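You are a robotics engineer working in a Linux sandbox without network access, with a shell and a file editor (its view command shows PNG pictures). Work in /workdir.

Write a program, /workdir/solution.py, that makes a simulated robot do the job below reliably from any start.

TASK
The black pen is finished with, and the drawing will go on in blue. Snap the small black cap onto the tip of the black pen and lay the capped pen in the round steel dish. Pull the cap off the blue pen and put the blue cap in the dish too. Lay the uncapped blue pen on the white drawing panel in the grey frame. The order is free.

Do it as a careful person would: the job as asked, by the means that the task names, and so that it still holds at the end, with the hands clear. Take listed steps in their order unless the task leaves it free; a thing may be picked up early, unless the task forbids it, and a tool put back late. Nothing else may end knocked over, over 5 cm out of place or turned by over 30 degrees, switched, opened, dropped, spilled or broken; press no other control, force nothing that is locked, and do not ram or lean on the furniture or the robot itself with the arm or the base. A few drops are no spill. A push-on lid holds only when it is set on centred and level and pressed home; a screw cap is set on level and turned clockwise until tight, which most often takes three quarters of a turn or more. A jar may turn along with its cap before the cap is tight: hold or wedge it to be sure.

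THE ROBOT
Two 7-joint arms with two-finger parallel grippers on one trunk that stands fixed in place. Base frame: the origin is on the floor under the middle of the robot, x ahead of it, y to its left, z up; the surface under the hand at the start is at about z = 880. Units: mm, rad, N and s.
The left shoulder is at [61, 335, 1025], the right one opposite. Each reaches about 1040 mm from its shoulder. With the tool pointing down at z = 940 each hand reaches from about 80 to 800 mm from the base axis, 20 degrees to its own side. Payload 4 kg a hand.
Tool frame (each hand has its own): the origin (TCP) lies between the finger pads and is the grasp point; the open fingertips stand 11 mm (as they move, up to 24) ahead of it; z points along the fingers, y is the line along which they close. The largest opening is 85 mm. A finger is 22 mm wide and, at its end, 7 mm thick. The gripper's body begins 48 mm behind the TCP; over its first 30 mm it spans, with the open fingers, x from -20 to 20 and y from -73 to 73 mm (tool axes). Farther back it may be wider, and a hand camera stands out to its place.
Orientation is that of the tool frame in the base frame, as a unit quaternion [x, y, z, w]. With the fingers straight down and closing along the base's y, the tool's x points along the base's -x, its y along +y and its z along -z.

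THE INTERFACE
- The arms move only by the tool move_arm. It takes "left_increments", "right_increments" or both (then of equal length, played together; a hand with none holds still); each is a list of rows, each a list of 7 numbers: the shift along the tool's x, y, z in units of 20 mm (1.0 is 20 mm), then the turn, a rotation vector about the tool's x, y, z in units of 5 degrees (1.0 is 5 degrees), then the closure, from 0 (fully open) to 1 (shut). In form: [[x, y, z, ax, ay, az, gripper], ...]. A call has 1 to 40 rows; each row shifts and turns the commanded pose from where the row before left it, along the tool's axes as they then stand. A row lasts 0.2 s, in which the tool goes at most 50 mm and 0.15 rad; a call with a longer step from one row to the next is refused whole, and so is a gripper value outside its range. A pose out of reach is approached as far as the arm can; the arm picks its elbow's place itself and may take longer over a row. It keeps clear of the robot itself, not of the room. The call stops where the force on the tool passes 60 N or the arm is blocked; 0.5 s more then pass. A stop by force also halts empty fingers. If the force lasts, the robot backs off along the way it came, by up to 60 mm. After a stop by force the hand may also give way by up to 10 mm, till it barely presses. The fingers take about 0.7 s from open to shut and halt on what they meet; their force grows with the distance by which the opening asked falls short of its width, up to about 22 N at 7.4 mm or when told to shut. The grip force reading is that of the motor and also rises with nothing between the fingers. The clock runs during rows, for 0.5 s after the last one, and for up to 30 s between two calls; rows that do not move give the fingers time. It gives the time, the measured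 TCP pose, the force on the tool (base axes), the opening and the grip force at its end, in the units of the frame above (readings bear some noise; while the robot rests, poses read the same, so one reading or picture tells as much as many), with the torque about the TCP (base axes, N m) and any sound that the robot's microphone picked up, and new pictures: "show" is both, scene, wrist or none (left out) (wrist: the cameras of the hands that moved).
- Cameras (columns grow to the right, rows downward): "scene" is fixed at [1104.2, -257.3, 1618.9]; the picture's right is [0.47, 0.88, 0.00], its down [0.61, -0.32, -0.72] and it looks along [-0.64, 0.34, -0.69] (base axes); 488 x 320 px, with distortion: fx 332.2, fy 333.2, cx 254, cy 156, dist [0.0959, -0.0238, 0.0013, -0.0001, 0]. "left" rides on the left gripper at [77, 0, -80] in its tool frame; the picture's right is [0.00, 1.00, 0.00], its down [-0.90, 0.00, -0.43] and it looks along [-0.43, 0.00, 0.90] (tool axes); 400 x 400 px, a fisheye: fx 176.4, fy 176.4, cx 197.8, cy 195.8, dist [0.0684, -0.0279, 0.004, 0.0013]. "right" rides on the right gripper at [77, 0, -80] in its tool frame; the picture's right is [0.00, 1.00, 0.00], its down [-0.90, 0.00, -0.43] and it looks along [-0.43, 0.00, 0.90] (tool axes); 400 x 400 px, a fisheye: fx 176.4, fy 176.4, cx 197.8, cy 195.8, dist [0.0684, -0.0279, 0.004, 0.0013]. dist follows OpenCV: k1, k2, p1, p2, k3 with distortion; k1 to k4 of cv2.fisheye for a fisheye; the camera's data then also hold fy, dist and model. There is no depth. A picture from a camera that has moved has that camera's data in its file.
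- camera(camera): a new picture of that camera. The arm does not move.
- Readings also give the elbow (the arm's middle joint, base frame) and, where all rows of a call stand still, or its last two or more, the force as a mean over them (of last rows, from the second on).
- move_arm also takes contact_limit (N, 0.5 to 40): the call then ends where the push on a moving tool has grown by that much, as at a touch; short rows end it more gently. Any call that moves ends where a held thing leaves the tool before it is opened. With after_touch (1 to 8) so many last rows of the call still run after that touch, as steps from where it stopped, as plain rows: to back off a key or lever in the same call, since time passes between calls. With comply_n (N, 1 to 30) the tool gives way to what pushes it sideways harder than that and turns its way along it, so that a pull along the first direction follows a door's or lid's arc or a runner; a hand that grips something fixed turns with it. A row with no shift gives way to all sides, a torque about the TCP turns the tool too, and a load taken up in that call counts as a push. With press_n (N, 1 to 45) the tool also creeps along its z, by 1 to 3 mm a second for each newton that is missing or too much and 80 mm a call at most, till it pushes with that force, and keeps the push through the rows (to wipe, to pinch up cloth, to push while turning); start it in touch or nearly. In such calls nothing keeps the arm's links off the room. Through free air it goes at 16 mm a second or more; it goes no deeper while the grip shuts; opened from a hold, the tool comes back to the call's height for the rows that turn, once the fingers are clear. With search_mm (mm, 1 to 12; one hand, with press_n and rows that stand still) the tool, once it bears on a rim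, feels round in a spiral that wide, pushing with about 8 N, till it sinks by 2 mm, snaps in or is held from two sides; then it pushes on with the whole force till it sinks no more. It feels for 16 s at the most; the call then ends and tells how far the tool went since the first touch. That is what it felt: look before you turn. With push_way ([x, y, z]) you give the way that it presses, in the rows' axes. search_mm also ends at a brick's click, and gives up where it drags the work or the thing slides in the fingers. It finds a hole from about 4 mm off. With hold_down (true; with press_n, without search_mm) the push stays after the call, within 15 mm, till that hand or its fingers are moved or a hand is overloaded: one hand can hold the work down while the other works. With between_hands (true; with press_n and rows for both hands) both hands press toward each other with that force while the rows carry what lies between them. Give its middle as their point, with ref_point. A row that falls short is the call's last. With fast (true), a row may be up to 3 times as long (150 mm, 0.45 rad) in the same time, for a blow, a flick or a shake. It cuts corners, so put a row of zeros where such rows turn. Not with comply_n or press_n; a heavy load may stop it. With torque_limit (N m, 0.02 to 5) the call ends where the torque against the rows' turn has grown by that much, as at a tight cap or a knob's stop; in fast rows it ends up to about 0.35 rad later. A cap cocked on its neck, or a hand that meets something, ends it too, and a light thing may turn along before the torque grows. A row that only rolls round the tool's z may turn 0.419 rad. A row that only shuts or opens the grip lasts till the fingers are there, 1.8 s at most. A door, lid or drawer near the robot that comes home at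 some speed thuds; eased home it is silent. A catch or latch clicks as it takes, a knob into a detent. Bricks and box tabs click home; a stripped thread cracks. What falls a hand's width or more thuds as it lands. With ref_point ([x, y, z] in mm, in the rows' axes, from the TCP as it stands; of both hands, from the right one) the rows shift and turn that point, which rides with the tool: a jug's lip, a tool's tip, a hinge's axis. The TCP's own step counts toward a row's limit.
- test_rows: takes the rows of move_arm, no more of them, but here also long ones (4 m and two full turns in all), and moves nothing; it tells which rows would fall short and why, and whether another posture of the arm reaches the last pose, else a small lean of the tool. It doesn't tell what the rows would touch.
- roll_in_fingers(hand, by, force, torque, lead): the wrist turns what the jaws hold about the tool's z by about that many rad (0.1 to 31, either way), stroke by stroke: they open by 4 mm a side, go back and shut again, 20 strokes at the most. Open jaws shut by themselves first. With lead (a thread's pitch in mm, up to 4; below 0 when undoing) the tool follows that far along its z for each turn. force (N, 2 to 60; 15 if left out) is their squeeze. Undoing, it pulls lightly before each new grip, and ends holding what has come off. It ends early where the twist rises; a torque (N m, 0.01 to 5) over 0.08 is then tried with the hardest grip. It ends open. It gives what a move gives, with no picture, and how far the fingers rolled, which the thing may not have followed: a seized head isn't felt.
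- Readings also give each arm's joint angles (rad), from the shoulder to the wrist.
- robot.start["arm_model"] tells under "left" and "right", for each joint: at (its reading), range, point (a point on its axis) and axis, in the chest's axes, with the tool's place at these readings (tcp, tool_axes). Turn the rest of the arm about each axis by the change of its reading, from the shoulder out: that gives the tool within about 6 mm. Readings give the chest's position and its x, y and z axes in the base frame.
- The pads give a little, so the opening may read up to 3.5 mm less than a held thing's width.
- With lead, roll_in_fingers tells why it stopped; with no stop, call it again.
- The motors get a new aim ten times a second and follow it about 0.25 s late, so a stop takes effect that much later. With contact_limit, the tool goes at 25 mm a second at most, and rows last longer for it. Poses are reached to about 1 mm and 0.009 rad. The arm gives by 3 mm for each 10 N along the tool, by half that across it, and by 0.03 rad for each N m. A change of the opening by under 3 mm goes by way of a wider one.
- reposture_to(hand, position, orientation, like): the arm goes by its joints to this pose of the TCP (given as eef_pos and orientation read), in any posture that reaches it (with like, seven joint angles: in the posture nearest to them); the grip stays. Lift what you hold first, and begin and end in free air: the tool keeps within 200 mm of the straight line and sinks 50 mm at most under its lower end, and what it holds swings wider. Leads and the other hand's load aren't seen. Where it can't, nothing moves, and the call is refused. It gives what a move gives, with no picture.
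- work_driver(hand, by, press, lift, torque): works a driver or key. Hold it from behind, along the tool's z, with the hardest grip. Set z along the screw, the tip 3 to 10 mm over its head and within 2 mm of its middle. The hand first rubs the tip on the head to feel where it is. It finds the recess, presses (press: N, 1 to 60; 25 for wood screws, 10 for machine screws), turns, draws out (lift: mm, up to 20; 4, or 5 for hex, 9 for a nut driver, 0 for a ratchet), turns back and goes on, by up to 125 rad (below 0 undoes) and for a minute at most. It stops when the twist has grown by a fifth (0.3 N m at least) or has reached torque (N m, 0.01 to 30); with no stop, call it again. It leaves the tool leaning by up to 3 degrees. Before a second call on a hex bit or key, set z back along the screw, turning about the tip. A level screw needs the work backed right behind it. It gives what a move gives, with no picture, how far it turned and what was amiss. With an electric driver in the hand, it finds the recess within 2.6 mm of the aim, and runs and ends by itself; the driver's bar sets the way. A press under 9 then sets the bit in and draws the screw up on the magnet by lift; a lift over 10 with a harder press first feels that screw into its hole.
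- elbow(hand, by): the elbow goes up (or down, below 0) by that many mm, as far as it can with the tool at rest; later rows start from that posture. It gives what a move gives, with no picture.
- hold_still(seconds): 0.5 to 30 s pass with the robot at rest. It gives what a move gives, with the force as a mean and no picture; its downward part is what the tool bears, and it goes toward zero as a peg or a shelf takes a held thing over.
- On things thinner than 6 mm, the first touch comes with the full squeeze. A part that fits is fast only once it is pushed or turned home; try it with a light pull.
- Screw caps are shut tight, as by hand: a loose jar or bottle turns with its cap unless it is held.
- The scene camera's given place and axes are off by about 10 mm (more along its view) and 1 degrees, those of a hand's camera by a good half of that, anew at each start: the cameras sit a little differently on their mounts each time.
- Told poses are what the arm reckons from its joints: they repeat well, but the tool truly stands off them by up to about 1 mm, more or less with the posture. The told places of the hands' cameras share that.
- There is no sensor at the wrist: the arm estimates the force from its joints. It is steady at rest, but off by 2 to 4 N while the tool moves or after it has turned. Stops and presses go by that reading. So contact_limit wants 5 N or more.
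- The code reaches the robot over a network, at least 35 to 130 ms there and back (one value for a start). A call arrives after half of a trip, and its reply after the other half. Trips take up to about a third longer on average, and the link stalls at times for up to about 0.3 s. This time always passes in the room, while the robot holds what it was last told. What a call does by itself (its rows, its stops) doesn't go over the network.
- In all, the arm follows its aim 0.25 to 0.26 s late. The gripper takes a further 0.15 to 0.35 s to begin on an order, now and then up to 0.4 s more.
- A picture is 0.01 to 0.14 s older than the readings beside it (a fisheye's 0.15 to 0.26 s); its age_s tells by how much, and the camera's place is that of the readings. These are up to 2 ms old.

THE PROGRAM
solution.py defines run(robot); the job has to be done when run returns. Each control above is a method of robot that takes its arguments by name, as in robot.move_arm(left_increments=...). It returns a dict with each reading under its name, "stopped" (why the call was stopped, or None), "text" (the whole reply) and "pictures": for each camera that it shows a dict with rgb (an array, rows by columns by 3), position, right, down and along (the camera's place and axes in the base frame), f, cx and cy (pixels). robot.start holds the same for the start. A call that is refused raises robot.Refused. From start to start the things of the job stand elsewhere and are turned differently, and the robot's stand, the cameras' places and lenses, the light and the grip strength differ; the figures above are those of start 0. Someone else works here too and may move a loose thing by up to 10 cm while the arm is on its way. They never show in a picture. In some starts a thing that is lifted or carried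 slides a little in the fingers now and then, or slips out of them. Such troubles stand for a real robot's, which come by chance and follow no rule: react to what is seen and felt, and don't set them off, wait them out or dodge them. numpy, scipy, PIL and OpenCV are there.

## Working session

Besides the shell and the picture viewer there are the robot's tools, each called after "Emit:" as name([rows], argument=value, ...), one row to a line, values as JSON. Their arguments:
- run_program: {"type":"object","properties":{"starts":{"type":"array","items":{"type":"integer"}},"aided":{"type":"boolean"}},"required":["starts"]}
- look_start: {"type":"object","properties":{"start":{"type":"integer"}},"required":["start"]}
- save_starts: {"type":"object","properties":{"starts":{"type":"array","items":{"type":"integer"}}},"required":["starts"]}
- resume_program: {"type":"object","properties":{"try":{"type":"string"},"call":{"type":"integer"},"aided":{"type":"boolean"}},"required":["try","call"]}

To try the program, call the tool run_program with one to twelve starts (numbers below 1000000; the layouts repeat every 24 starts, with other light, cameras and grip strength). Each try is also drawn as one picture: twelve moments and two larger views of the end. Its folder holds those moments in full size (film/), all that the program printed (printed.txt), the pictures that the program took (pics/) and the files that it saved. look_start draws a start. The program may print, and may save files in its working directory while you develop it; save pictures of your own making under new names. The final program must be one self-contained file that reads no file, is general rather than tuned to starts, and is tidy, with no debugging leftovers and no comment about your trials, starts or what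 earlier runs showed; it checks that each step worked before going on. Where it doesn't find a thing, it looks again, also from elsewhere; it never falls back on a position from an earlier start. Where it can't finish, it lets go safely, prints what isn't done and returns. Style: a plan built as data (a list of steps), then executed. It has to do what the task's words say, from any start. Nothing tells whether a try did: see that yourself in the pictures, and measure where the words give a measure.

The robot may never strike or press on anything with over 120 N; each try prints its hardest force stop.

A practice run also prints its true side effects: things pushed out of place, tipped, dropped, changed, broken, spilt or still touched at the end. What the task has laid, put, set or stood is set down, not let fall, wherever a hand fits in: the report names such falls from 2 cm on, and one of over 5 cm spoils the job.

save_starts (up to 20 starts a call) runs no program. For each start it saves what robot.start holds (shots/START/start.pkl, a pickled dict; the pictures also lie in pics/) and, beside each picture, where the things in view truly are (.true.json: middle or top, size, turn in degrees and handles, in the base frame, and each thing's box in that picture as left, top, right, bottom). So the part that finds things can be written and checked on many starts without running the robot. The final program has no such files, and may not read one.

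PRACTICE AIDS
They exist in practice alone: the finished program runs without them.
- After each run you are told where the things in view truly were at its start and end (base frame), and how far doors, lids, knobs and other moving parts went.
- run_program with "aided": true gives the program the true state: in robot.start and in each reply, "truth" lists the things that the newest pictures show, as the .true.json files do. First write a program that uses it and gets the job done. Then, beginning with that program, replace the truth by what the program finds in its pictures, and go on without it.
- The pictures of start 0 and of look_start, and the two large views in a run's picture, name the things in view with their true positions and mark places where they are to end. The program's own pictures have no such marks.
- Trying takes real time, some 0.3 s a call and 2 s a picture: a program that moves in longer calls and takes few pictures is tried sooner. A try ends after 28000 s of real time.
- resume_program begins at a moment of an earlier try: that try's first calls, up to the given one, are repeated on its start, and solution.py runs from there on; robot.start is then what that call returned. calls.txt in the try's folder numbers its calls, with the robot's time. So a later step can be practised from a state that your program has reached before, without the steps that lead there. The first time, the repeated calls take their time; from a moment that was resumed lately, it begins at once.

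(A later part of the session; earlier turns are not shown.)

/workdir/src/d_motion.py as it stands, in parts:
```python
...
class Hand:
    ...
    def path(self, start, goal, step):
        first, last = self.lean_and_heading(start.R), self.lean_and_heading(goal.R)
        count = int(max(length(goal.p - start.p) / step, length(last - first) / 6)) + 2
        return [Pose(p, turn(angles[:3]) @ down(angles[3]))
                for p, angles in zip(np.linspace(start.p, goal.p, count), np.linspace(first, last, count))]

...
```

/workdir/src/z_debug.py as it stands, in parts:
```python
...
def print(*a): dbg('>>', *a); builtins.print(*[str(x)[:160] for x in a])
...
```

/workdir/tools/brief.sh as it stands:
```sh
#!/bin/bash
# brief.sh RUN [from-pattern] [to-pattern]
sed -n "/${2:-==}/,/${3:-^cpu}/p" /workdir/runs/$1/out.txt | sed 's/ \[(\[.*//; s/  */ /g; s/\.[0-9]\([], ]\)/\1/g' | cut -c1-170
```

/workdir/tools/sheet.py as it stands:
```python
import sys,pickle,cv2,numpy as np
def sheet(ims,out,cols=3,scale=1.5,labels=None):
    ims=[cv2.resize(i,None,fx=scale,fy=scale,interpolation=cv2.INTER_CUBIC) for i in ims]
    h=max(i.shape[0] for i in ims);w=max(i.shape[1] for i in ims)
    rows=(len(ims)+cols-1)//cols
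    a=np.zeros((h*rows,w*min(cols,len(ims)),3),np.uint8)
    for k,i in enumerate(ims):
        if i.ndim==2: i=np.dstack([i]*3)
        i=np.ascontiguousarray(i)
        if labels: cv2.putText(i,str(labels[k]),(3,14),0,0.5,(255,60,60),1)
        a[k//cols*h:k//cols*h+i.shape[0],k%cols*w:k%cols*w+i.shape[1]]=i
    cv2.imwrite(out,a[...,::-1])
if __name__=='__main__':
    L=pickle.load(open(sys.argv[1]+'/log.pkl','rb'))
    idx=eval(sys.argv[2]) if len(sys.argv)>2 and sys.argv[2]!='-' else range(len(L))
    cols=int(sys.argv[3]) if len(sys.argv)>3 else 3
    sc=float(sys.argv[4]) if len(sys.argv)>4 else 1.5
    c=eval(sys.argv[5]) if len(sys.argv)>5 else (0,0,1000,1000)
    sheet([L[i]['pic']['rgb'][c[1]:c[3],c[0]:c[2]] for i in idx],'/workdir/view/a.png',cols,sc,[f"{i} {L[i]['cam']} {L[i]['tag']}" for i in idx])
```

Emit:
run_program(starts=[127,126], aided=true)

```text
start 127: the program ran to its end; ended at 226 s after 161 calls; force stops 0; side effects: none; picture: runs/023_start127/film.png
truly, at the start (base frame, mm): pen middle [509.0, 49.0, 885.0], turned -90.0 degrees; steel parts dish middle [365.0, 390.0, 901.0], turned -177.0 degrees; pen middle [508.0, -200.0, 886.0], turned -90.0 degrees; white drawing panel top [748.0, 124.0, 885.0], turned -90.0 degrees; pen cap middle [450.0, -81.0, 893.0], turned -90.0 degrees; pen cap middle [571.0, -201.0, 885.0], turned -90.0 degrees; wavy front clamp lever middle [641.0, 315.0, 894.0], turned to -0.0 degrees (shut 0.0, open 90.0); wavy contour stand middle [669.0, 346.0, 1019.0], turned -135.0 degrees; wavy rear clamp lever middle [691.0, 365.0, 894.0], turned to -0.0 degrees (shut 0.0, open 90.0); white drawing panel middle [748.0, 117.0, 884.0], turned -90.0 degrees; drawing frame middle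 [750.0, 125.0, 883.0], turned -90.0 degrees; spiral front clamp lever middle [741.0, 365.0, 894.0], turned to -0.0 degrees (shut 0.0, open 90.0); spiral contour stand middle [769.0, 396.0, 1029.0], turned -135.0 degrees; pen middle [759.0, 217.0, 894.0], turned 107.0 degrees; pen cap middle [680.0, -423.0, 893.0], turned -70.0 degrees
truly, at the end (base frame, mm): pen middle [365.0, 404.0, 915.0], turned 179.0 degrees; steel parts dish middle [365.0, 390.0, 901.0], turned -177.0 degrees; pen middle [751.0, 87.0, 890.0], turned -56.0 degrees; white drawing panel top [748.0, 124.0, 885.0], turned -90.0 degrees; pen cap middle [365.0, 343.0, 902.0], turned -176.0 degrees; pen cap middle [330.0, 391.0, 899.0], turned -90.0 degrees; wavy front clamp lever middle [641.0, 315.0, 894.0], turned to -0.0 degrees (shut 0.0, open 90.0); wavy contour stand middle [669.0, 346.0, 1019.0], turned -135.0 degrees; wavy rear clamp lever middle [691.0, 365.0, 894.0], turned to -0.0 degrees (shut 0.0, open 90.0); pen cap middle [680.0, -423.0, 893.0], turned -70.0 degrees; white drawing panel middle [748.0, 117.0, 884.0], turned -90.0 degrees; drawing frame middle [750.0, 125.0, 883.0], turned -90.0 degrees; spiral front clamp lever middle [741.0, 365.0, 894.0], turned to -0.0 degrees (shut 0.0, open 90.0); spiral contour stand middle [769.0, 396.0, 1029.0], turned -135.0 degrees; ruler middle [622.0, -528.0, 882.0], turned -88.0 degrees; pen middle [759.0, 217.0, 894.0], turned 107.0 degrees
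truly, parts that move: wavy front clamp lever turns from 0 (shut) to 90 (open) degrees: -0 at the start, -0 to -0 on the way, -0 at the end; wavy rear clamp lever turns from 0 (shut) to 90 (open) degrees: -0 at the start, -0 to -0 on the way, -0 at the end; spiral front clamp lever turns from 0 (shut) to 90 (open) degrees: -0 at the start, -0 to -0 on the way, -0 at the end; spiral rear clamp lever turns from 0 (shut) to 90 (open) degrees: -0 at the start, -0 to -0 on the way, -0 at the end
The job is done.

start 126: the program ran to its end; ended at 258 s after 190 calls; force stops 0; side effects: none; picture: runs/023_start126/film.png
truly, at the start (base frame, mm): pen middle [508.0, -1.0, 885.0], turned -90.0 degrees; steel parts dish middle [521.0, 116.0, 901.0], turned 161.0 degrees; pen middle [508.0, -250.0, 886.0], turned -90.0 degrees; white drawing panel top [748.0, 74.0, 885.0], turned -90.0 degrees; pen cap middle [450.0, -131.0, 893.0], turned -90.0 degrees; wavy front clamp lever middle [641.0, 265.0, 894.0], turned to -0.0 degrees (shut 0.0, open 90.0); wavy contour stand middle [669.0, 296.0, 1019.0], turned -135.0 degrees; pen cap middle [571.0, -251.0, 885.0], turned -90.0 degrees; wavy rear clamp lever middle [691.0, 315.0, 894.0], turned to -0.0 degrees (shut 0.0, open 90.0); white drawing panel middle [748.0, 67.0, 884.0], turned -90.0 degrees; drawing frame middle [750.0, 75.0, 883.0], turned -90.0 degrees; spiral contour stand middle [769.0, 346.0, 1029.0], turned -135.0 degrees; spiral front clamp lever middle [741.0, 315.0, 894.0], turned to -0.0 degrees (shut 0.0, open 90.0); pen middle [759.0, 167.0, 894.0], turned 107.0 degrees
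truly, at the end (base frame, mm): pen middle [525.0, 131.0, 915.0], turned 178.0 degrees; steel parts dish middle [521.0, 116.0, 901.0], turned 161.0 degrees; pen middle [750.0, 29.0, 890.0], turned -59.0 degrees; white drawing panel top [748.0, 74.0, 885.0], turned -90.0 degrees; pen cap middle [487.0, 119.0, 899.0], turned -90.0 degrees; pen cap middle [525.0, 71.0, 902.0], turned 174.0 degrees; wavy front clamp lever middle [641.0, 265.0, 894.0], turned to -0.0 degrees (shut 0.0, open 90.0); wavy contour stand middle [669.0, 296.0, 1019.0], turned -135.0 degrees; wavy rear clamp lever middle [691.0, 315.0, 894.0], turned to -0.0 degrees (shut 0.0, open 90.0); spiral front clamp lever middle [741.0, 315.0, 894.0], turned to -0.0 degrees (shut 0.0, open 90.0); spiral contour stand middle [769.0, 346.0, 1029.0], turned -135.0 degrees; pen cap middle [680.0, -473.0, 893.0], turned -70.0 degrees; drawing frame middle [750.0, 75.0, 883.0], turned -90.0 degrees; white drawing panel middle [748.0, 67.0, 884.0], turned -90.0 degrees
truly, parts that move: wavy front clamp lever turns from 0 (shut) to 90 (open) degrees: -0 at the start, -0 to -0 on the way, -0 at the end; wavy rear clamp lever turns from 0 (shut) to 90 (open) degrees: -0 at the start, -0 to -0 on the way, -0 at the end; spiral front clamp lever turns from 0 (shut) to 90 (open) degrees: -0 at the start, -0 to -0 on the way, -0 at the end; spiral rear clamp lever turns from 0 (shut) to 90 (open) degrees: -0 at the start, -0 to -0 on the way, -0 at the end
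lay the blue pen on the drawing panel: the right hand did not get to its aim
The job is done.
```

```bash
cd /workdir && cat > /tmp/t2.py <<'E'
import sys,json,glob,numpy as np
sys.path.insert(0,'/workdir/tools')
from sheet import sheet
from PIL import Image
fs=sorted(glob.glob('/workdir/runs/022_start127/pics/*.png'))[18:30]
for f in sorted(glob.glob('/workdir/runs/022_start127/pics/*.png'))[18:]:
    j=json.load(open(f[:-3]+'json'));print(f[-13:],np.round(j['position']),np.round(j['along'],2))
sheet([np.array(Image.open(f).convert('RGB')) for f in fs],'/workdir/view/a.png',4,1,[f[-13:] for f in fs])
E
python3 /tmp/t2.py
```

```text
/094_left.png [ 365.  338. 1036.] [-0.    0.43 -0.9 ]
/096_left.png [ 365.  338. 1036.] [-0.    0.43 -0.9 ]
/106_left.png [ 365.  308. 1075.] [-0.    0.62 -0.78]
/111_left.png [ 367.  296. 1060.] [ 0.    0.64 -0.77]
/116_left.png [ 377.  406. 1122.] [-0.27  0.01 -0.96]
/121_left.png [ 366.  309. 1048.] [ 0.    0.63 -0.78]
/126_left.png [ 380.  406. 1123.] [-0.27  0.   -0.96]
/131_left.png [ 440.  432. 1183.] [-0.26 -0.   -0.96]
/135_left.png [ 466.  270. 1181.] [-0.31 -0.   -0.95]
/140_left.png [ 375.  200. 1131.] [-0.43  0.   -0.9 ]
/144_left.png [ 461.   79. 1163.] [-0.27  0.   -0.96]
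150_right.png [ 703.   54. 1158.] [ 0.07  0.04 -1.  ]
155_right.png [ 377. -108. 1130.] [-0.43  0.   -0.9 ]
159_right.png [ 470. -110. 1176.] [-0.35  0.   -0.94]
163_right.png [ 616.  -54. 1139.] [ 0.15  0.07 -0.99]
168_right.png [ 636. -278. 1156.] [-0.01 -0.01 -1.  ]
172_right.png [ 462. -380. 1161.] [-0.26  0.   -0.96]
219_right.png [ 520. -199. 1066.] [ 0.16 -0.   -0.99]
223_right.png [ 518. -200. 1038.] [ 0.17 -0.   -0.99]
233_right.png [ 519. -199. 1052.] [ 0.17 -0.   -0.99]
/242_left.png [ 363. -129. 1005.] [ 0.64  0.43 -0.64]
/248_left.png [ 363. -119. 1004.] [ 0.64  0.43 -0.64]
/252_left.png [ 389.  390. 1035.] [-0.43  0.   -0.9 ]
/260_left.png [ 400.  390. 1071.] [-0.43 -0.   -0.9 ]
263_right.png [ 642.   26. 1057.] [ 0.13  0.09 -0.99]
268_right.png [ 759.   91. 1052.] [ 0.14  0.1  -0.98]
276_right.png [ 758.   92. 1092.] [ 0.14  0.09 -0.99]
/279_left.png [ 408.  392. 1077.] [-0.43 -0.   -0.9 ]
283_right.png [ 752.   89. 1090.] [ 0.13  0.1  -0.99]
```

View /workdir/view/a.png

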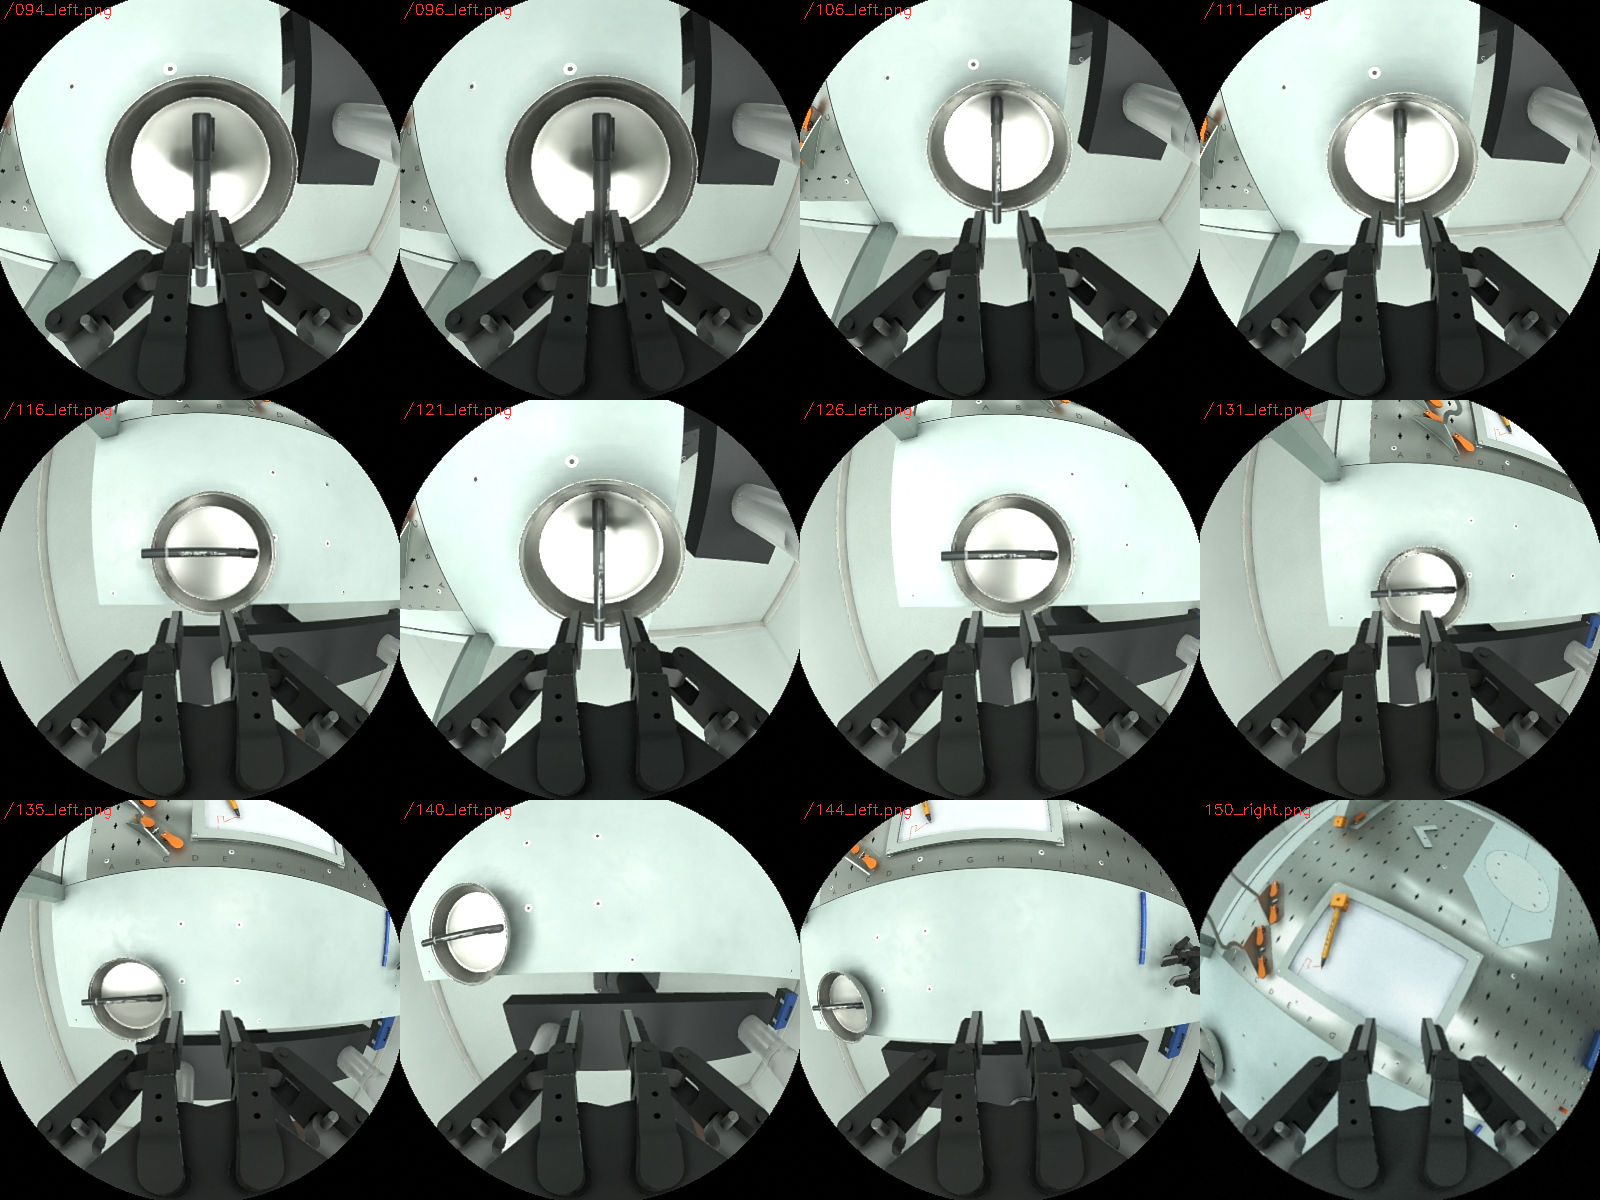

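```bash
cd /workdir && tools/brief.sh 023_start126 '== lay the blue pen' | head -30; grep "lay the blue pen" runs/023_start126/joints.txt | python3 -c "
import sys
for l in sys.stdin:
    r=eval(l);print(r[1],r[3])" | head -12; tools/brief.sh 023_start127 '== lay the black pen' '== pick up the blue'; tools/brief.sh 023_start127 '== check';  tools/brief.sh 023_start126 '== look' '== pick up the black pen'
cp solution.py /tmp/dbg.py; cat > solution.py <<'E'
def run(robot):
    r=robot.start
    for k in ('time','stopped','right_eef_pos','right_orientation','right_joint angles','right_elbow','right_force','left_eef_pos'): print(k,r.get(k))
    robot.camera(camera='right'); robot.camera(camera='scene')
E
```

```text
== lay the blue pen on the drawing panel t194 call 150
 view 23 right [625 -27 949] call 154
 find_panel 0.74 [749 78 885. ] h90 t0.0
 clutter_on 314
 test: right hand would fall short: row 1 (row 1: joint 1 at its end (1 is at the shoulder); short by 9 mm and 0 rad; another posture of the arm reaches the last pose)
 test: right hand would fall short: row 1 (row 1: joint 1 at its end (1 is at the shoulder); short by 22 mm and 0 rad; another posture of the arm reaches the last pose)
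 view 24 right [744. 24 944] call 161
 fit_rod 0.95 [749 28 921] h31 t0.3
 fit_rod 0.95 [749 28 921] h31 t0.8
 grasp right [-7 -0. 22] h0 t34 change [ 1 0. -0. ] [0. 0. 0.]
 t211 ([409, 315, 1029], [0, -1, -0], 24.4) ([743, 25, 914], [1, -0, 1], 10.8) TOUCH 
 t214 ([409, 315, 1029], [0, -1, -0], 24.4) ([743, 25, 915], [1, -0, -0], 23.6) 
 t216 ([409, 315, 1029], [0, -1, -0], 24.4) ([744, 23, 944], [0, -0, -0], 23.6) {'right hand out of reac': 'row 4 (row 4: joint 1 at its end (1 is at the shoulder); short
 t218 ([409, 315, 1029], [1, -0, -0], 24.4) ([743, 22, 962], [-1, 0, 0], 23.6) {'right hand out of reac': 'row 2 (row 2: joint 1 at its end (1 is at the shoulder); short 
>> lay the blue pen on the drawing panel: the right hand did not get to its aim
== pick up the blue pen t227 call 171
 t228 ([409, 315, 1029], [0, -0, -1], 24.4) ([380, -219, 1079], [0, -1, 0], 27.6) 
 view 25 right [742 26 966. ] call 176
 find_rod 0.92 [749 28 888] h31 t0.0
== check that all lies in its place t233 call 176
 view 26 left [ 525 133. 1010. ] call 180
 fit_rod 0.91 [524 132 914] h-90 t-13.6
 view 27 left [486 120 994] call 183
 fit_rod 0.95 [487. 120 900] h-0 t0.2
 view 28 right [738 19 977] call 187
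 fit_rod 0.93 [749 28 889] h31 t-0.1
== withdraw the left hand t250 call 187
== withdraw the right hand t256 call 189
>> The job is done.
cpu 29 calls 190 views 29
196.6 [[450.2, -172.3, 950.3], [0.705, 0.543, -0.061, -0.453], [2.513, -1.424, 1.496, 1.375, 0.489, 1.655, 0.457], [403.0, -565.2, 1092.0], [-1.9, -5.5, 3.8]]
200.2 [[625.4, -27.2, 950.1], [0.92, 0.253, 0.288, -0.079], [2.943, -0.756, 2.082, 1.7, 1.223, 0.654, -0.864], [342.2, -372.0, 1335.0], [1.7, -0.9, 3.0]]
201.4 [[625.5, -27.8, 949.6], [0.92, 0.253, 0.287, -0.079], [2.943, -0.757, 2.082, 1.7, 1.223, 0.654, -0.864], [341.9, -371.7, 1333.7], [0.9, -1.4, 2.9]]
203.2 [[625.5, -27.7, 949.7], [0.92, 0.253, 0.287, -0.079], [2.943, -0.757, 2.082, 1.7, 1.223, 0.654, -0.864], [341.9, -371.7, 1333.7], [1.9, -1.1, 2.6]]
205.3 [[744.2, 24.6, 944.2], [0.918, 0.255, 0.292, -0.08], [3.063, -1.23, 1.639, 1.19, 1.583, 1.126, -0.639], [454.1, -349.0, 1170.8], [0.0, 1.2, 0.4]]
206.6 [[744.0, 24.6, 944.2], [0.918, 0.255, 0.292, -0.079], [3.063, -1.229, 1.641, 1.192, 1.581, 1.124, -0.641], [453.9, -349.1, 1172.2], [0.3, 1.2, 0.8]]
207.5 [[743.0, 25.0, 935.2], [0.919, 0.254, 0.289, -0.084], [3.06, -1.241, 1.646, 1.201, 1.587, 1.114, -0.649], [455.9, -351.0, 1167.0], [0.3, 0.2, 2.0]]
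211.1 [[743.5, 25.3, 914.1], [0.919, 0.254, 0.29, -0.083], [3.054, -1.267, 1.667, 1.227, 1.614, 1.082, -0.675], [459.0, -352.0, 1156.9], [1.5, -0.9, 1.0]]
212.2 [[743.5, 25.3, 914.1], [0.919, 0.254, 0.289, -0.083], [3.054, -1.267, 1.667, 1.225, 1.614, 1.082, -0.675], [459.0, -352.0, 1156.9], [1.6, -1.2, 0.7]]
213.1 [[743.6, 25.3, 914.9], [0.919, 0.254, 0.289, -0.083], [3.056, -1.265, 1.667, 1.223, 1.611, 1.084, -0.672], [459.0, -352.0, 1156.9], [1.6, -1.0, 0.0]]
214.2 [[743.7, 25.3, 915.1], [0.919, 0.254, 0.289, -0.083], [3.056, -1.265, 1.667, 1.223, 1.611, 1.084, -0.672], [459.0, -352.0, 1156.9], [1.5, -0.9, -0.3]]
215.6 [[744.1, 23.7, 944.3], [0.919, 0.254, 0.289, -0.083], [3.06, -1.229, 1.642, 1.187, 1.569, 1.121, -0.634], [454.0, -350.1, 1171.9], [0.8, -0.1, -0.7]]
== lay the black pen in the dish t110 call 78
 view 14 left [364 415 956] call 81
 find_dish 0.71 [365 390 893. ] h0 t0.0
 view 15 left [364 415 956. ] call 83
 fit_rod 0.93 [365. 417 937] h-89 t0.4
 fit_rod 0.93 [365. 417 937] h-89 t0.4
 grasp left [-2. -0. 18] h0 t-0 change [-0 0. 0] [0. 0 0. ]
 t125 ([364, 399, 934], [0, 2, 3], 10.8) ([439, -243, 938], [0, 0, -1], 34.9) TOUCH 
 t128 ([364, 399, 934], [0, 2, 1], 23.8) ([439, -243, 938], [0, -0, -1], 34.9) 
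 view 16 left [ 364 399 1004] call 91
 fit_rod 0.81 [365 400 918] h-90 t-14.0
== pick up the blue pen t131 call 91
== check that all lies in its place t212 call 149
 view 27 left [ 365 400 1011] call 152
 fit_rod 0.92 [366. 403 917] h-91 t-15.6
 view 28 left [331. 391 995] call 155
 fit_rod 0.92 [331 391 902] h-0 t0.5
 view 29 right [738. 80 979] call 158
 fit_rod 0.94 [750. 87 890] h33 t-0.0
== withdraw the left hand t219 call 158
== withdraw the right hand t224 call 160
>> The job is done.
cpu 27 calls 161 views 30
== look over the bench t20 call 6
 view 0 right [ 400 -110. 1089] call 10
 find_rod 0.96 [508 0 884] h-0 t-0.1
 find_rod 0.96 [ 508 -250 882] h-0 t-0.6
 find_rod 0.99 [ 449 -129 893] h53 t-90.0
 view 1 left [ 399 270 1090] call 14
 find_dish 0.81 [519 116 893. ] h-0 t-0.0
 view 2 right [ 599 -59 1029] call 18
 find_panel 0.79 [750 77 885. ] h90 t0.0
== pick up the black cap t38 call 18
 t40 ([399, 270, 1090], [3, 3, -7], 85.2) ([599, -59, 1029], [-0, 1, -3], 28.0) 
 test: right hand would fall short: row 5 (row 5: joint 1 at its end (1 is at the shoulder); short by 27 mm and 0.209 rad; another posture of the arm reaches the last pos
 test: right hand would fall short: row 5 (row 5: joint 1 at its end (1 is at the shoulder); short by 27 mm and 0.209 rad; another posture of the arm reaches the last pos
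 test: right hand would fall short: row 4 (row 4: joint 1 at its end (1 is at the shoulder); short by 15 mm and 0.087 rad; another posture of the arm reaches the last pos
 test: right hand would fall short: row 4 (row 4: joint 1 at its end (1 is at the shoulder); short by 15 mm and 0.087 rad; another posture of the arm reaches the last pos
 test: right hand would fall short: row 6 (row 6: joint 1 at its end (1 is at the shoulder); short by 6 mm and 0.052 rad; another posture of the arm reaches the last pose
 test: right hand would fall short: row 6 (row 6: joint 1 at its end (1 is at the shoulder); short by 6 mm and 0.052 rad; another posture of the arm reaches the last pose
 view 3 right [ 457 -125 970] call 29
 find_rod 0.90 [ 449 -129. 893] h-2 t-90.0
 test: right hand would fall short: row 3, 4 (row 3: joint 1 at its end (1 is at the shoulder); short by 13 mm and 0.244 rad; another posture of the arm reaches the last 
 test: right hand would fall short: row 3, 4 (row 3: joint 1 at its end (1 is at the shoulder); short by 13 mm and 0.244 rad; another posture of the arm reaches the last 
 test: right hand would fall short: row 2 (row 2: joint 1 at its end (1 is at the shoulder); short by 20 mm and 0.209 rad; another posture of the arm reaches the last pos
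 test: right hand would fall short: row 2 (row 2: joint 1 at its end (1 is at the shoulder); short by 20 mm and 0.209 rad; another posture of the arm reaches the last pos
 test: right hand would fall short: row 6 (row 6: joint 1 at its end (1 is at the shoulder); short by 4 mm and 0.105 rad; another posture of the arm reaches the last pose
 test: right hand would fall short: row 6 (row 6: joint 1 at its end (1 is at the shoulder); short by 4 mm and 0.105 rad; another posture of the arm reaches the last pose
 view 4 right [ 456 -124 940] call 39
 fit_rod 0.90 [ 449 -129. 893] h-12 t-90.0
 test: right hand would fall short: row 3, 4 (row 3: joint 1 at its end (1 is at the shoulder); short by 7 mm and 0.244 rad; another posture of the arm reaches the last p
 test: right hand would fall short: row 3, 4 (row 3: joint 1 at its end (1 is at the shoulder); short by 7 mm and 0.244 rad; another posture of the arm reaches the last p
 test: right hand would fall short: row 2 (row 2: joint 1 at its end (1 is at the shoulder); short by 9 mm and 0.175 rad; another posture of the arm reaches the last pose
 test: right hand would fall short: row 2 (row 2: joint 1 at its end (1 is at the shoulder); short by 9 mm and 0.175 rad; another posture of the arm reaches the last pose
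 test: right hand would fall short: row 6 (row 6: joint 1 at its end (1 is at the shoulder); short by 2 mm and 0.105 rad; another posture of the arm reaches the last pose
 test: right hand would fall short: row 6 (row 6: joint 1 at its end (1 is at the shoulder); short by 2 mm and 0.105 rad; another posture of the arm reaches the last pose
 t56 ([399, 270, 1090], [3, 3, -6], 85.2) ([456, -125, 915], [0, -1, 2], 12.8) 
== pick up the black pen t57 call 50
```

Emit:
resume_program(try="022_start127", call=169, aided=true)

```text
start 127: the program ran to its end; ended at 257 s after 2 calls; force stops 3, the hardest at 76 N; side effects: none; picture: runs/024_start127/film.png
truly, at the start (base frame, mm): pen middle [509.0, 49.0, 885.0], turned -90.0 degrees; steel parts dish middle [365.0, 390.0, 901.0], turned -177.0 degrees; pen middle [508.0, -200.0, 886.0], turned -90.0 degrees; white drawing panel top [748.0, 124.0, 885.0], turned -90.0 degrees; pen cap middle [450.0, -81.0, 893.0], turned -90.0 degrees; pen cap middle [571.0, -201.0, 885.0], turned -90.0 degrees; wavy front clamp lever middle [641.0, 315.0, 894.0], turned to -0.0 degrees (shut 0.0, open 90.0); wavy contour stand middle [669.0, 346.0, 1019.0], turned -135.0 degrees; wavy rear clamp lever middle [691.0, 365.0, 894.0], turned to -0.0 degrees (shut 0.0, open 90.0); white drawing panel middle [748.0, 117.0, 884.0], turned -90.0 degrees; drawing frame middle [750.0, 125.0, 883.0], turned -90.0 degrees; spiral front clamp lever middle [741.0, 365.0, 894.0], turned to -0.0 degrees (shut 0.0, open 90.0); spiral contour stand middle [769.0, 396.0, 1029.0], turned -135.0 degrees; pen middle [759.0, 217.0, 894.0], turned 107.0 degrees; pen cap middle [680.0, -423.0, 893.0], turned -70.0 degrees
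truly, at the end (base frame, mm): pen middle [368.0, 406.0, 916.0], turned 176.0 degrees; steel parts dish middle [365.0, 390.0, 901.0], turned -177.0 degrees; pen middle [508.0, -200.0, 886.0], turned -90.0 degrees; white drawing panel top [748.0, 124.0, 885.0], turned -90.0 degrees; pen cap middle [367.0, 345.0, 903.0], turned -173.0 degrees; wavy front clamp lever middle [641.0, 315.0, 894.0], turned to -0.0 degrees (shut 0.0, open 90.0); wavy contour stand middle [669.0, 346.0, 1019.0], turned -135.0 degrees; ruler middle [622.0, -528.0, 882.0], turned -88.0 degrees; circle stencil middle [692.0, -555.0, 881.0], turned -78.0 degrees; wavy rear clamp lever middle [691.0, 365.0, 894.0], turned to -0.0 degrees (shut 0.0, open 90.0); wand switch middle [768.0, -577.0, 903.0], slid to 0.0 (shut 0.0, open 8.0); loop wand middle [768.0, -544.0, 890.0], turned 90.0 degrees; pen cap middle [680.0, -423.0, 893.0], turned -70.0 degrees; spiral front clamp lever middle [741.0, 365.0, 894.0], turned to -0.0 degrees (shut 0.0, open 90.0); spiral contour stand middle [769.0, 396.0, 1029.0], turned -135.0 degrees; cube pallet middle [855.0, -562.0, 886.0], turned -90.0 degrees
truly, parts that move: wavy front clamp lever turns from 0 (shut) to 90 (open) degrees: -0 at the start, -0 to -0 on the way, -0 at the end; wavy rear clamp lever turns from 0 (shut) to 90 (open) degrees: -0 at the start, -0 to -0 on the way, -0 at the end; spiral front clamp lever turns from 0 (shut) to 90 (open) degrees: -0 at the start, -0 to -0 on the way, -0 at the end; spiral rear clamp lever turns from 0 (shut) to 90 (open) degrees: -0 at the start, -0 to -0 on the way, -0 at the end; wand switch slides from 0 (shut) to 8 (open) mm: 0 at the start, 0 to 0 on the way, 0 at the end
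time 256.5
stopped stopped (right hand): the force on the tool passed its limit at 74 N (the readings are from after the stop); the commanded pose is now the measured one
right_eef_pos [536.9, -654.0, 1112.5]
right_orientation [0.977, -0.185, 0.03, -0.105]
right_joint angles [-0.628, 0.747, 0.298, 0.571, -0.428, 1.906, 0.354]
right_elbow [289.0, -503.0, 1332.1]
right_force [1.9, 3.7, -4.2]
left_eef_pos [410.6, 321.6, 1029.8]
```

```bash
cd /workdir && cp /tmp/dbg.py solution.py; ls runs/024_start127/pics | tail -4; python3 - <<'E'
import sys,glob,numpy as np
sys.path.insert(0,'/workdir/tools')
from sheet import sheet
from PIL import Image
fs=sorted(glob.glob('/workdir/runs/024_start127/pics/*right.png'))[-1:]+['/workdir/runs/022_start127/pics/172_right.png','/workdir/runs/022_start127/pics/168_right.png']
sheet([np.array(Image.open(f).convert('RGB')) for f in fs],'/workdir/view/a.png',3,1.3,[f[-13:] for f in fs])
import pickle
for s in range(0,40,1):
    d=pickle.load(open(f'/workdir/shots/{s}/start.pkl','rb'));print(s,d['left_joint angles'],d['right_joint angles'],d['chest position'])
E
python3 -c "
for l in list(open('/workdir/runs/023_start126/joints.txt'))[:22]:
    r=eval(l);print(r[0][:20],r[1],r[3][0],r[3][2],r[3][3])"
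```

```text
202_right.json
202_right.png
203_scene.json
203_scene.png
0 [0.117, 0.112, -0.209, 1.518, 0.024, 1.513, 2.817] [0.091, 0.335, -0.583, 1.299, 0.183, 1.56, 2.491] [-0.0, 0.2, 1024.8]
1 [-0.192, 0.178, -0.635, 1.489, 0.106, 1.508, 2.698] [0.024, 0.276, -0.565, 1.309, 0.143, 1.597, 2.573] [-0.2, 0.0, 1024.5]
2 [-0.744, 0.4, -1.548, 1.379, 0.408, 1.738, 2.414] [0.204, 0.363, -0.457, 1.398, 0.161, 1.419, 2.478] [-0.0, -0.1, 1024.8]
3 [-0.339, 0.15, -0.75, 1.388, 0.103, 1.642, 2.744] [0.051, 0.319, -0.595, 1.363, 0.176, 1.513, 2.51] [-0.0, 0.1, 1024.7]
4 [-0.04, 0.26, -0.618, 1.332, 0.148, 1.595, 2.583] [-0.157, 0.3, -0.792, 1.422, 0.215, 1.506, 2.517] [0.1, -0.0, 1024.7]
5 [-0.021, 0.291, -0.646, 1.311, 0.175, 1.595, 2.541] [-0.761, 0.34, -1.459, 1.405, 0.34, 1.689, 2.491] [-0.1, -0.1, 1024.7]
6 [0.574, 0.105, -0.021, 1.285, 0.002, 1.752, 2.548] [-0.239, 0.255, -0.801, 1.478, 0.183, 1.484, 2.581] [0.0, 0.1, 1024.8]
7 [-0.634, 0.248, -1.166, 1.553, 0.229, 1.487, 2.604] [0.302, 0.382, -0.386, 1.285, 0.141, 1.501, 2.47] [-0.0, -0.2, 1024.9]
8 [-0.56, 0.45, -1.419, 1.447, 0.447, 1.614, 2.32] [0.559, 0.091, -0.03, 1.351, 0.002, 1.698, 2.553] [0.2, 0.0, 1024.6]
9 [-0.049, 0.178, -0.487, 1.436, 0.082, 1.546, 2.709] [-0.475, 0.38, -1.21, 1.51, 0.356, 1.497, 2.403] [0.2, 0.0, 1024.9]
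10 [-0.161, 0.204, -0.634, 1.522, 0.12, 1.456, 2.665] [0.625, 0.127, 0.01, 1.29, 0.0, 1.723, 2.527] [0.0, -0.1, 1024.8]
11 [0.079, 0.072, -0.192, 1.447, 0.014, 1.625, 2.873] [0.625, 0.143, -0.009, 1.299, 0.002, 1.698, 2.51] [-0.0, -0.1, 1024.8]
12 [0.607, 0.14, -0.016, 1.239, 0.002, 1.763, 2.52] [-0.41, 0.222, -0.935, 1.442, 0.18, 1.566, 2.627] [-0.0, 0.1, 1024.8]
13 [2.304, -0.482, 1.466, 1.595, 0.48, 1.597, 2.304] [0.606, 0.138, -0.026, 1.372, 0.002, 1.632, 2.51] [0.0, -0.1, 1024.8]
14 [-0.274, 0.182, -0.712, 1.555, 0.12, 1.449, 2.697] [0.625, 0.119, 0.017, 1.314, -0.002, 1.709, 2.534] [-0.0, 0.2, 1024.7]
15 [-0.154, 0.136, -0.534, 1.454, 0.07, 1.569, 2.765] [0.621, 0.12, 0.007, 1.375, 0.0, 1.646, 2.527] [-0.2, -0.2, 1024.8]
16 [-0.937, 0.333, -1.606, 1.393, 0.339, 1.749, 2.532] [0.557, 0.112, -0.054, 1.332, 0.005, 1.696, 2.532] [-0.0, 0.0, 1024.7]
17 [-0.681, 0.314, -1.379, 1.285, 0.318, 1.785, 2.525] [0.33, 0.382, -0.353, 1.248, 0.129, 1.536, 2.478] [-0.0, -0.1, 1024.8]
18 [-0.229, 0.155, -0.637, 1.489, 0.091, 1.531, 2.735] [-0.068, 0.312, -0.712, 1.41, 0.202, 1.492, 2.506] [-0.2, -0.1, 1024.9]
19 [-0.021, 0.047, -0.257, 1.55, 0.014, 1.546, 2.904] [0.356, 0.398, -0.323, 1.326, 0.122, 1.436, 2.471] [-0.0, -0.2, 1024.8]
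20 [0.56, 0.084, -0.021, 1.375, 0.002, 1.682, 2.559] [0.01, 0.278, -0.593, 1.26, 0.154, 1.649, 2.569] [0.1, 0.0, 1024.8]
21 [0.03, 0.257, -0.534, 1.297, 0.129, 1.623, 2.599] [-0.794, 0.394, -1.545, 1.478, 0.394, 1.644, 2.423] [0.1, -0.1, 1024.8]
22 [-0.197, 0.194, -0.302, 1.511, 0.058, 1.447, 3.032] [0.693, 0.253, -0.033, 1.127, 0.009, 1.759, 2.419] [0.1, 0.1, 1024.7]
23 [0.017, 0.215, -0.48, 1.299, 0.098, 1.651, 2.662] [-0.291, 0.307, -0.925, 1.491, 0.244, 1.466, 2.505] [-0.0, 0.3, 1024.6]
24 [-0.002, 0.087, -0.295, 1.403, 0.026, 1.655, 2.85] [0.3, 0.361, -0.372, 1.197, 0.129, 1.606, 2.498] [0.1, 0.1, 1024.6]
25 [-0.817, 0.525, -1.482, 1.408, 0.527, 1.667, 2.545] [-0.182, 0.333, -0.866, 1.428, 0.253, 1.496, 2.468] [-0.0, 0.1, 1024.9]
26 [0.065, 0.211, -0.422, 1.3, 0.086, 1.649, 2.67] [-0.065, 0.257, -0.632, 1.372, 0.15, 1.562, 2.588] [-0.1, -0.1, 1024.9]
27 [-0.232, 0.274, -0.845, 1.354, 0.201, 1.599, 2.555] [0.567, 0.08, -0.009, 1.347, 0.002, 1.714, 2.566] [-0.0, 0.0, 1024.9]
28 [-0.375, 0.353, -1.108, 1.396, 0.314, 1.58, 2.44] [0.543, 0.044, -0.003, 1.388, 0.0, 1.709, 2.594] [-0.0, 0.1, 1024.8]
29 [-0.361, 0.361, -1.089, 1.449, 0.319, 1.52, 2.426] [-0.321, 0.271, -0.927, 1.401, 0.215, 1.576, 2.555] [-0.1, -0.0, 1024.8]
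30 [0.48, 0.178, -0.222, 1.37, 0.038, 1.597, 2.445] [-0.822, 0.457, -1.67, 1.454, 0.461, 1.717, 2.353] [-0.0, -0.1, 1024.8]
31 [-0.115, 0.112, -0.454, 1.487, 0.049, 1.553, 2.805] [0.581, 0.096, -0.01, 1.354, 0.002, 1.691, 2.55] [0.1, -0.0, 1024.7]
32 [-0.112, 0.106, -0.445, 1.489, 0.045, 1.555, 2.812] [0.623, 0.112, 0.021, 1.342, -0.002, 1.686, 2.538] [-0.0, -0.0, 1024.9]
33 [-0.23, 0.314, -0.89, 1.419, 0.243, 1.524, 2.494] [-0.023, 0.281, -0.632, 1.302, 0.166, 1.611, 2.555] [0.1, 0.0, 1024.8]
34 [-0.531, 0.398, -1.025, 1.375, 0.339, 1.552, 2.677] [0.304, 0.377, -0.38, 1.251, 0.138, 1.539, 2.477] [-0.0, -0.2, 1024.9]
35 [2.161, -0.581, 1.452, 1.494, 0.581, 1.696, 2.494] [0.698, 0.227, -0.009, 1.285, 0.002, 1.628, 2.435] [-0.1, 0.1, 1024.8]
36 [0.646, 0.159, 0.0, 1.346, 0.0, 1.637, 2.496] [-0.654, 0.653, -1.508, 1.421, 0.654, 1.653, 2.368] [0.1, 0.0, 1025.0]
37 [-0.347, 0.325, -1.023, 1.456, 0.276, 1.511, 2.477] [0.176, 0.086, -0.435, 1.412, 0.035, 1.655, 2.536] [-0.1, -0.0, 1024.8]
38 [2.145, -0.539, 1.248, 1.6, 0.515, 1.709, 2.272] [0.175, 0.312, -0.45, 1.257, 0.134, 1.6, 2.539] [0.0, -0.0, 1024.9]
39 [-0.346, 0.34, -1.07, 1.356, 0.297, 1.614, 2.457] [0.183, 0.37, -0.492, 1.395, 0.175, 1.421, 2.468] [-0.2, -0.0, 1024.8]
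calibrate the left c 6.8 [388.0, -247.1, 1177.4] [2.286, -0.552, 1.243, 1.401, 0.55, 1.883, 2.234] [209.0, -485.9, 1386.0]
calibrate the left c 8.0 [388.0, -247.1, 1177.4] [2.286, -0.552, 1.243, 1.401, 0.55, 1.883, 2.234] [209.0, -485.9, 1386.0]
calibrate the right  19.1 [400.3, -110.5, 1091.7] [2.847, -0.272, 2.028, 1.557, 0.307, 1.401, -0.841] [167.1, -347.0, 1432.0]
calibrate the right  20.4 [400.2, -110.5, 1091.8] [2.847, -0.272, 2.026, 1.557, 0.307, 1.401, -0.84] [167.1, -347.0, 1432.0]
look over the bench 24.4 [400.1, -110.2, 1089.6] [2.845, -0.29, 1.997, 1.559, 0.337, 1.412, -0.871] [174.0, -350.2, 1430.0]
look over the bench 25.6 [400.1, -110.0, 1089.5] [2.847, -0.29, 1.997, 1.559, 0.337, 1.412, -0.873] [174.0, -350.2, 1430.0]
look over the bench 33.2 [400.1, -110.0, 1089.5] [2.845, -0.29, 1.997, 1.559, 0.337, 1.412, -0.871] [174.0, -350.2, 1430.0]
look over the bench 34.4 [400.1, -110.0, 1089.6] [2.845, -0.29, 1.997, 1.559, 0.337, 1.412, -0.871] [174.0, -350.2, 1430.0]
look over the bench 37.1 [599.5, -58.7, 1030.0] [2.883, -0.515, 2.108, 1.695, 0.874, 0.686, -0.703] [258.8, -367.0, 1393.8]
look over the bench 38.3 [599.4, -59.5, 1029.9] [2.883, -0.511, 2.11, 1.7, 0.876, 0.681, -0.709] [258.1, -367.0, 1395.1]
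pick up the black ca 40.5 [599.4, -59.5, 1029.8] [2.883, -0.511, 2.11, 1.7, 0.876, 0.681, -0.709] [258.0, -367.0, 1393.9]
pick up the black ca 43.7 [457.6, -125.9, 971.1] [3.058, -0.913, 1.943, 1.271, 0.667, 1.78, -0.513] [389.0, -342.9, 1286.9]
pick up the black ca 44.9 [457.7, -125.9, 970.7] [3.06, -0.915, 1.944, 1.269, 0.667, 1.782, -0.511] [390.1, -343.0, 1286.1]
pick up the black ca 48.0 [456.7, -124.8, 939.9] [3.056, -0.949, 1.955, 1.325, 0.695, 1.717, -0.529] [398.9, -345.0, 1273.9]
pick up the black ca 49.1 [456.7, -124.9, 940.4] [3.056, -0.948, 1.955, 1.326, 0.695, 1.717, -0.529] [398.0, -344.9, 1274.9]
pick up the black ca 51.3 [457.3, -124.5, 940.0] [3.054, -0.953, 1.955, 1.318, 0.689, 1.719, -0.529] [400.0, -346.1, 1273.0]
pick up the black ca 54.5 [456.9, -125.1, 915.1] [3.049, -0.983, 1.967, 1.36, 0.712, 1.669, -0.545] [407.0, -348.0, 1263.0]
pick up the black ca 55.7 [456.9, -125.1, 915.0] [3.049, -0.983, 1.967, 1.36, 0.712, 1.669, -0.545] [407.0, -348.0, 1263.0]
pick up the black ca 57.1 [456.4, -125.1, 950.4] [3.051, -0.942, 1.941, 1.307, 0.684, 1.742, -0.529] [397.1, -347.2, 1276.9]
pick up the black pe 58.7 [456.4, -125.2, 950.4] [3.051, -0.942, 1.941, 1.306, 0.684, 1.742, -0.529] [397.1, -347.2, 1276.9]
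pick up the black pe 60.7 [409.4, -278.9, 941.7] [2.286, -0.565, 1.756, 1.988, 0.623, 1.122, -0.801] [213.8, -487.1, 1383.7]
pick up the black pe 63.8 [409.2, -279.4, 941.4] [2.288, -0.565, 1.758, 1.988, 0.623, 1.124, -0.799] [214.0, -487.8, 1383.0]
```

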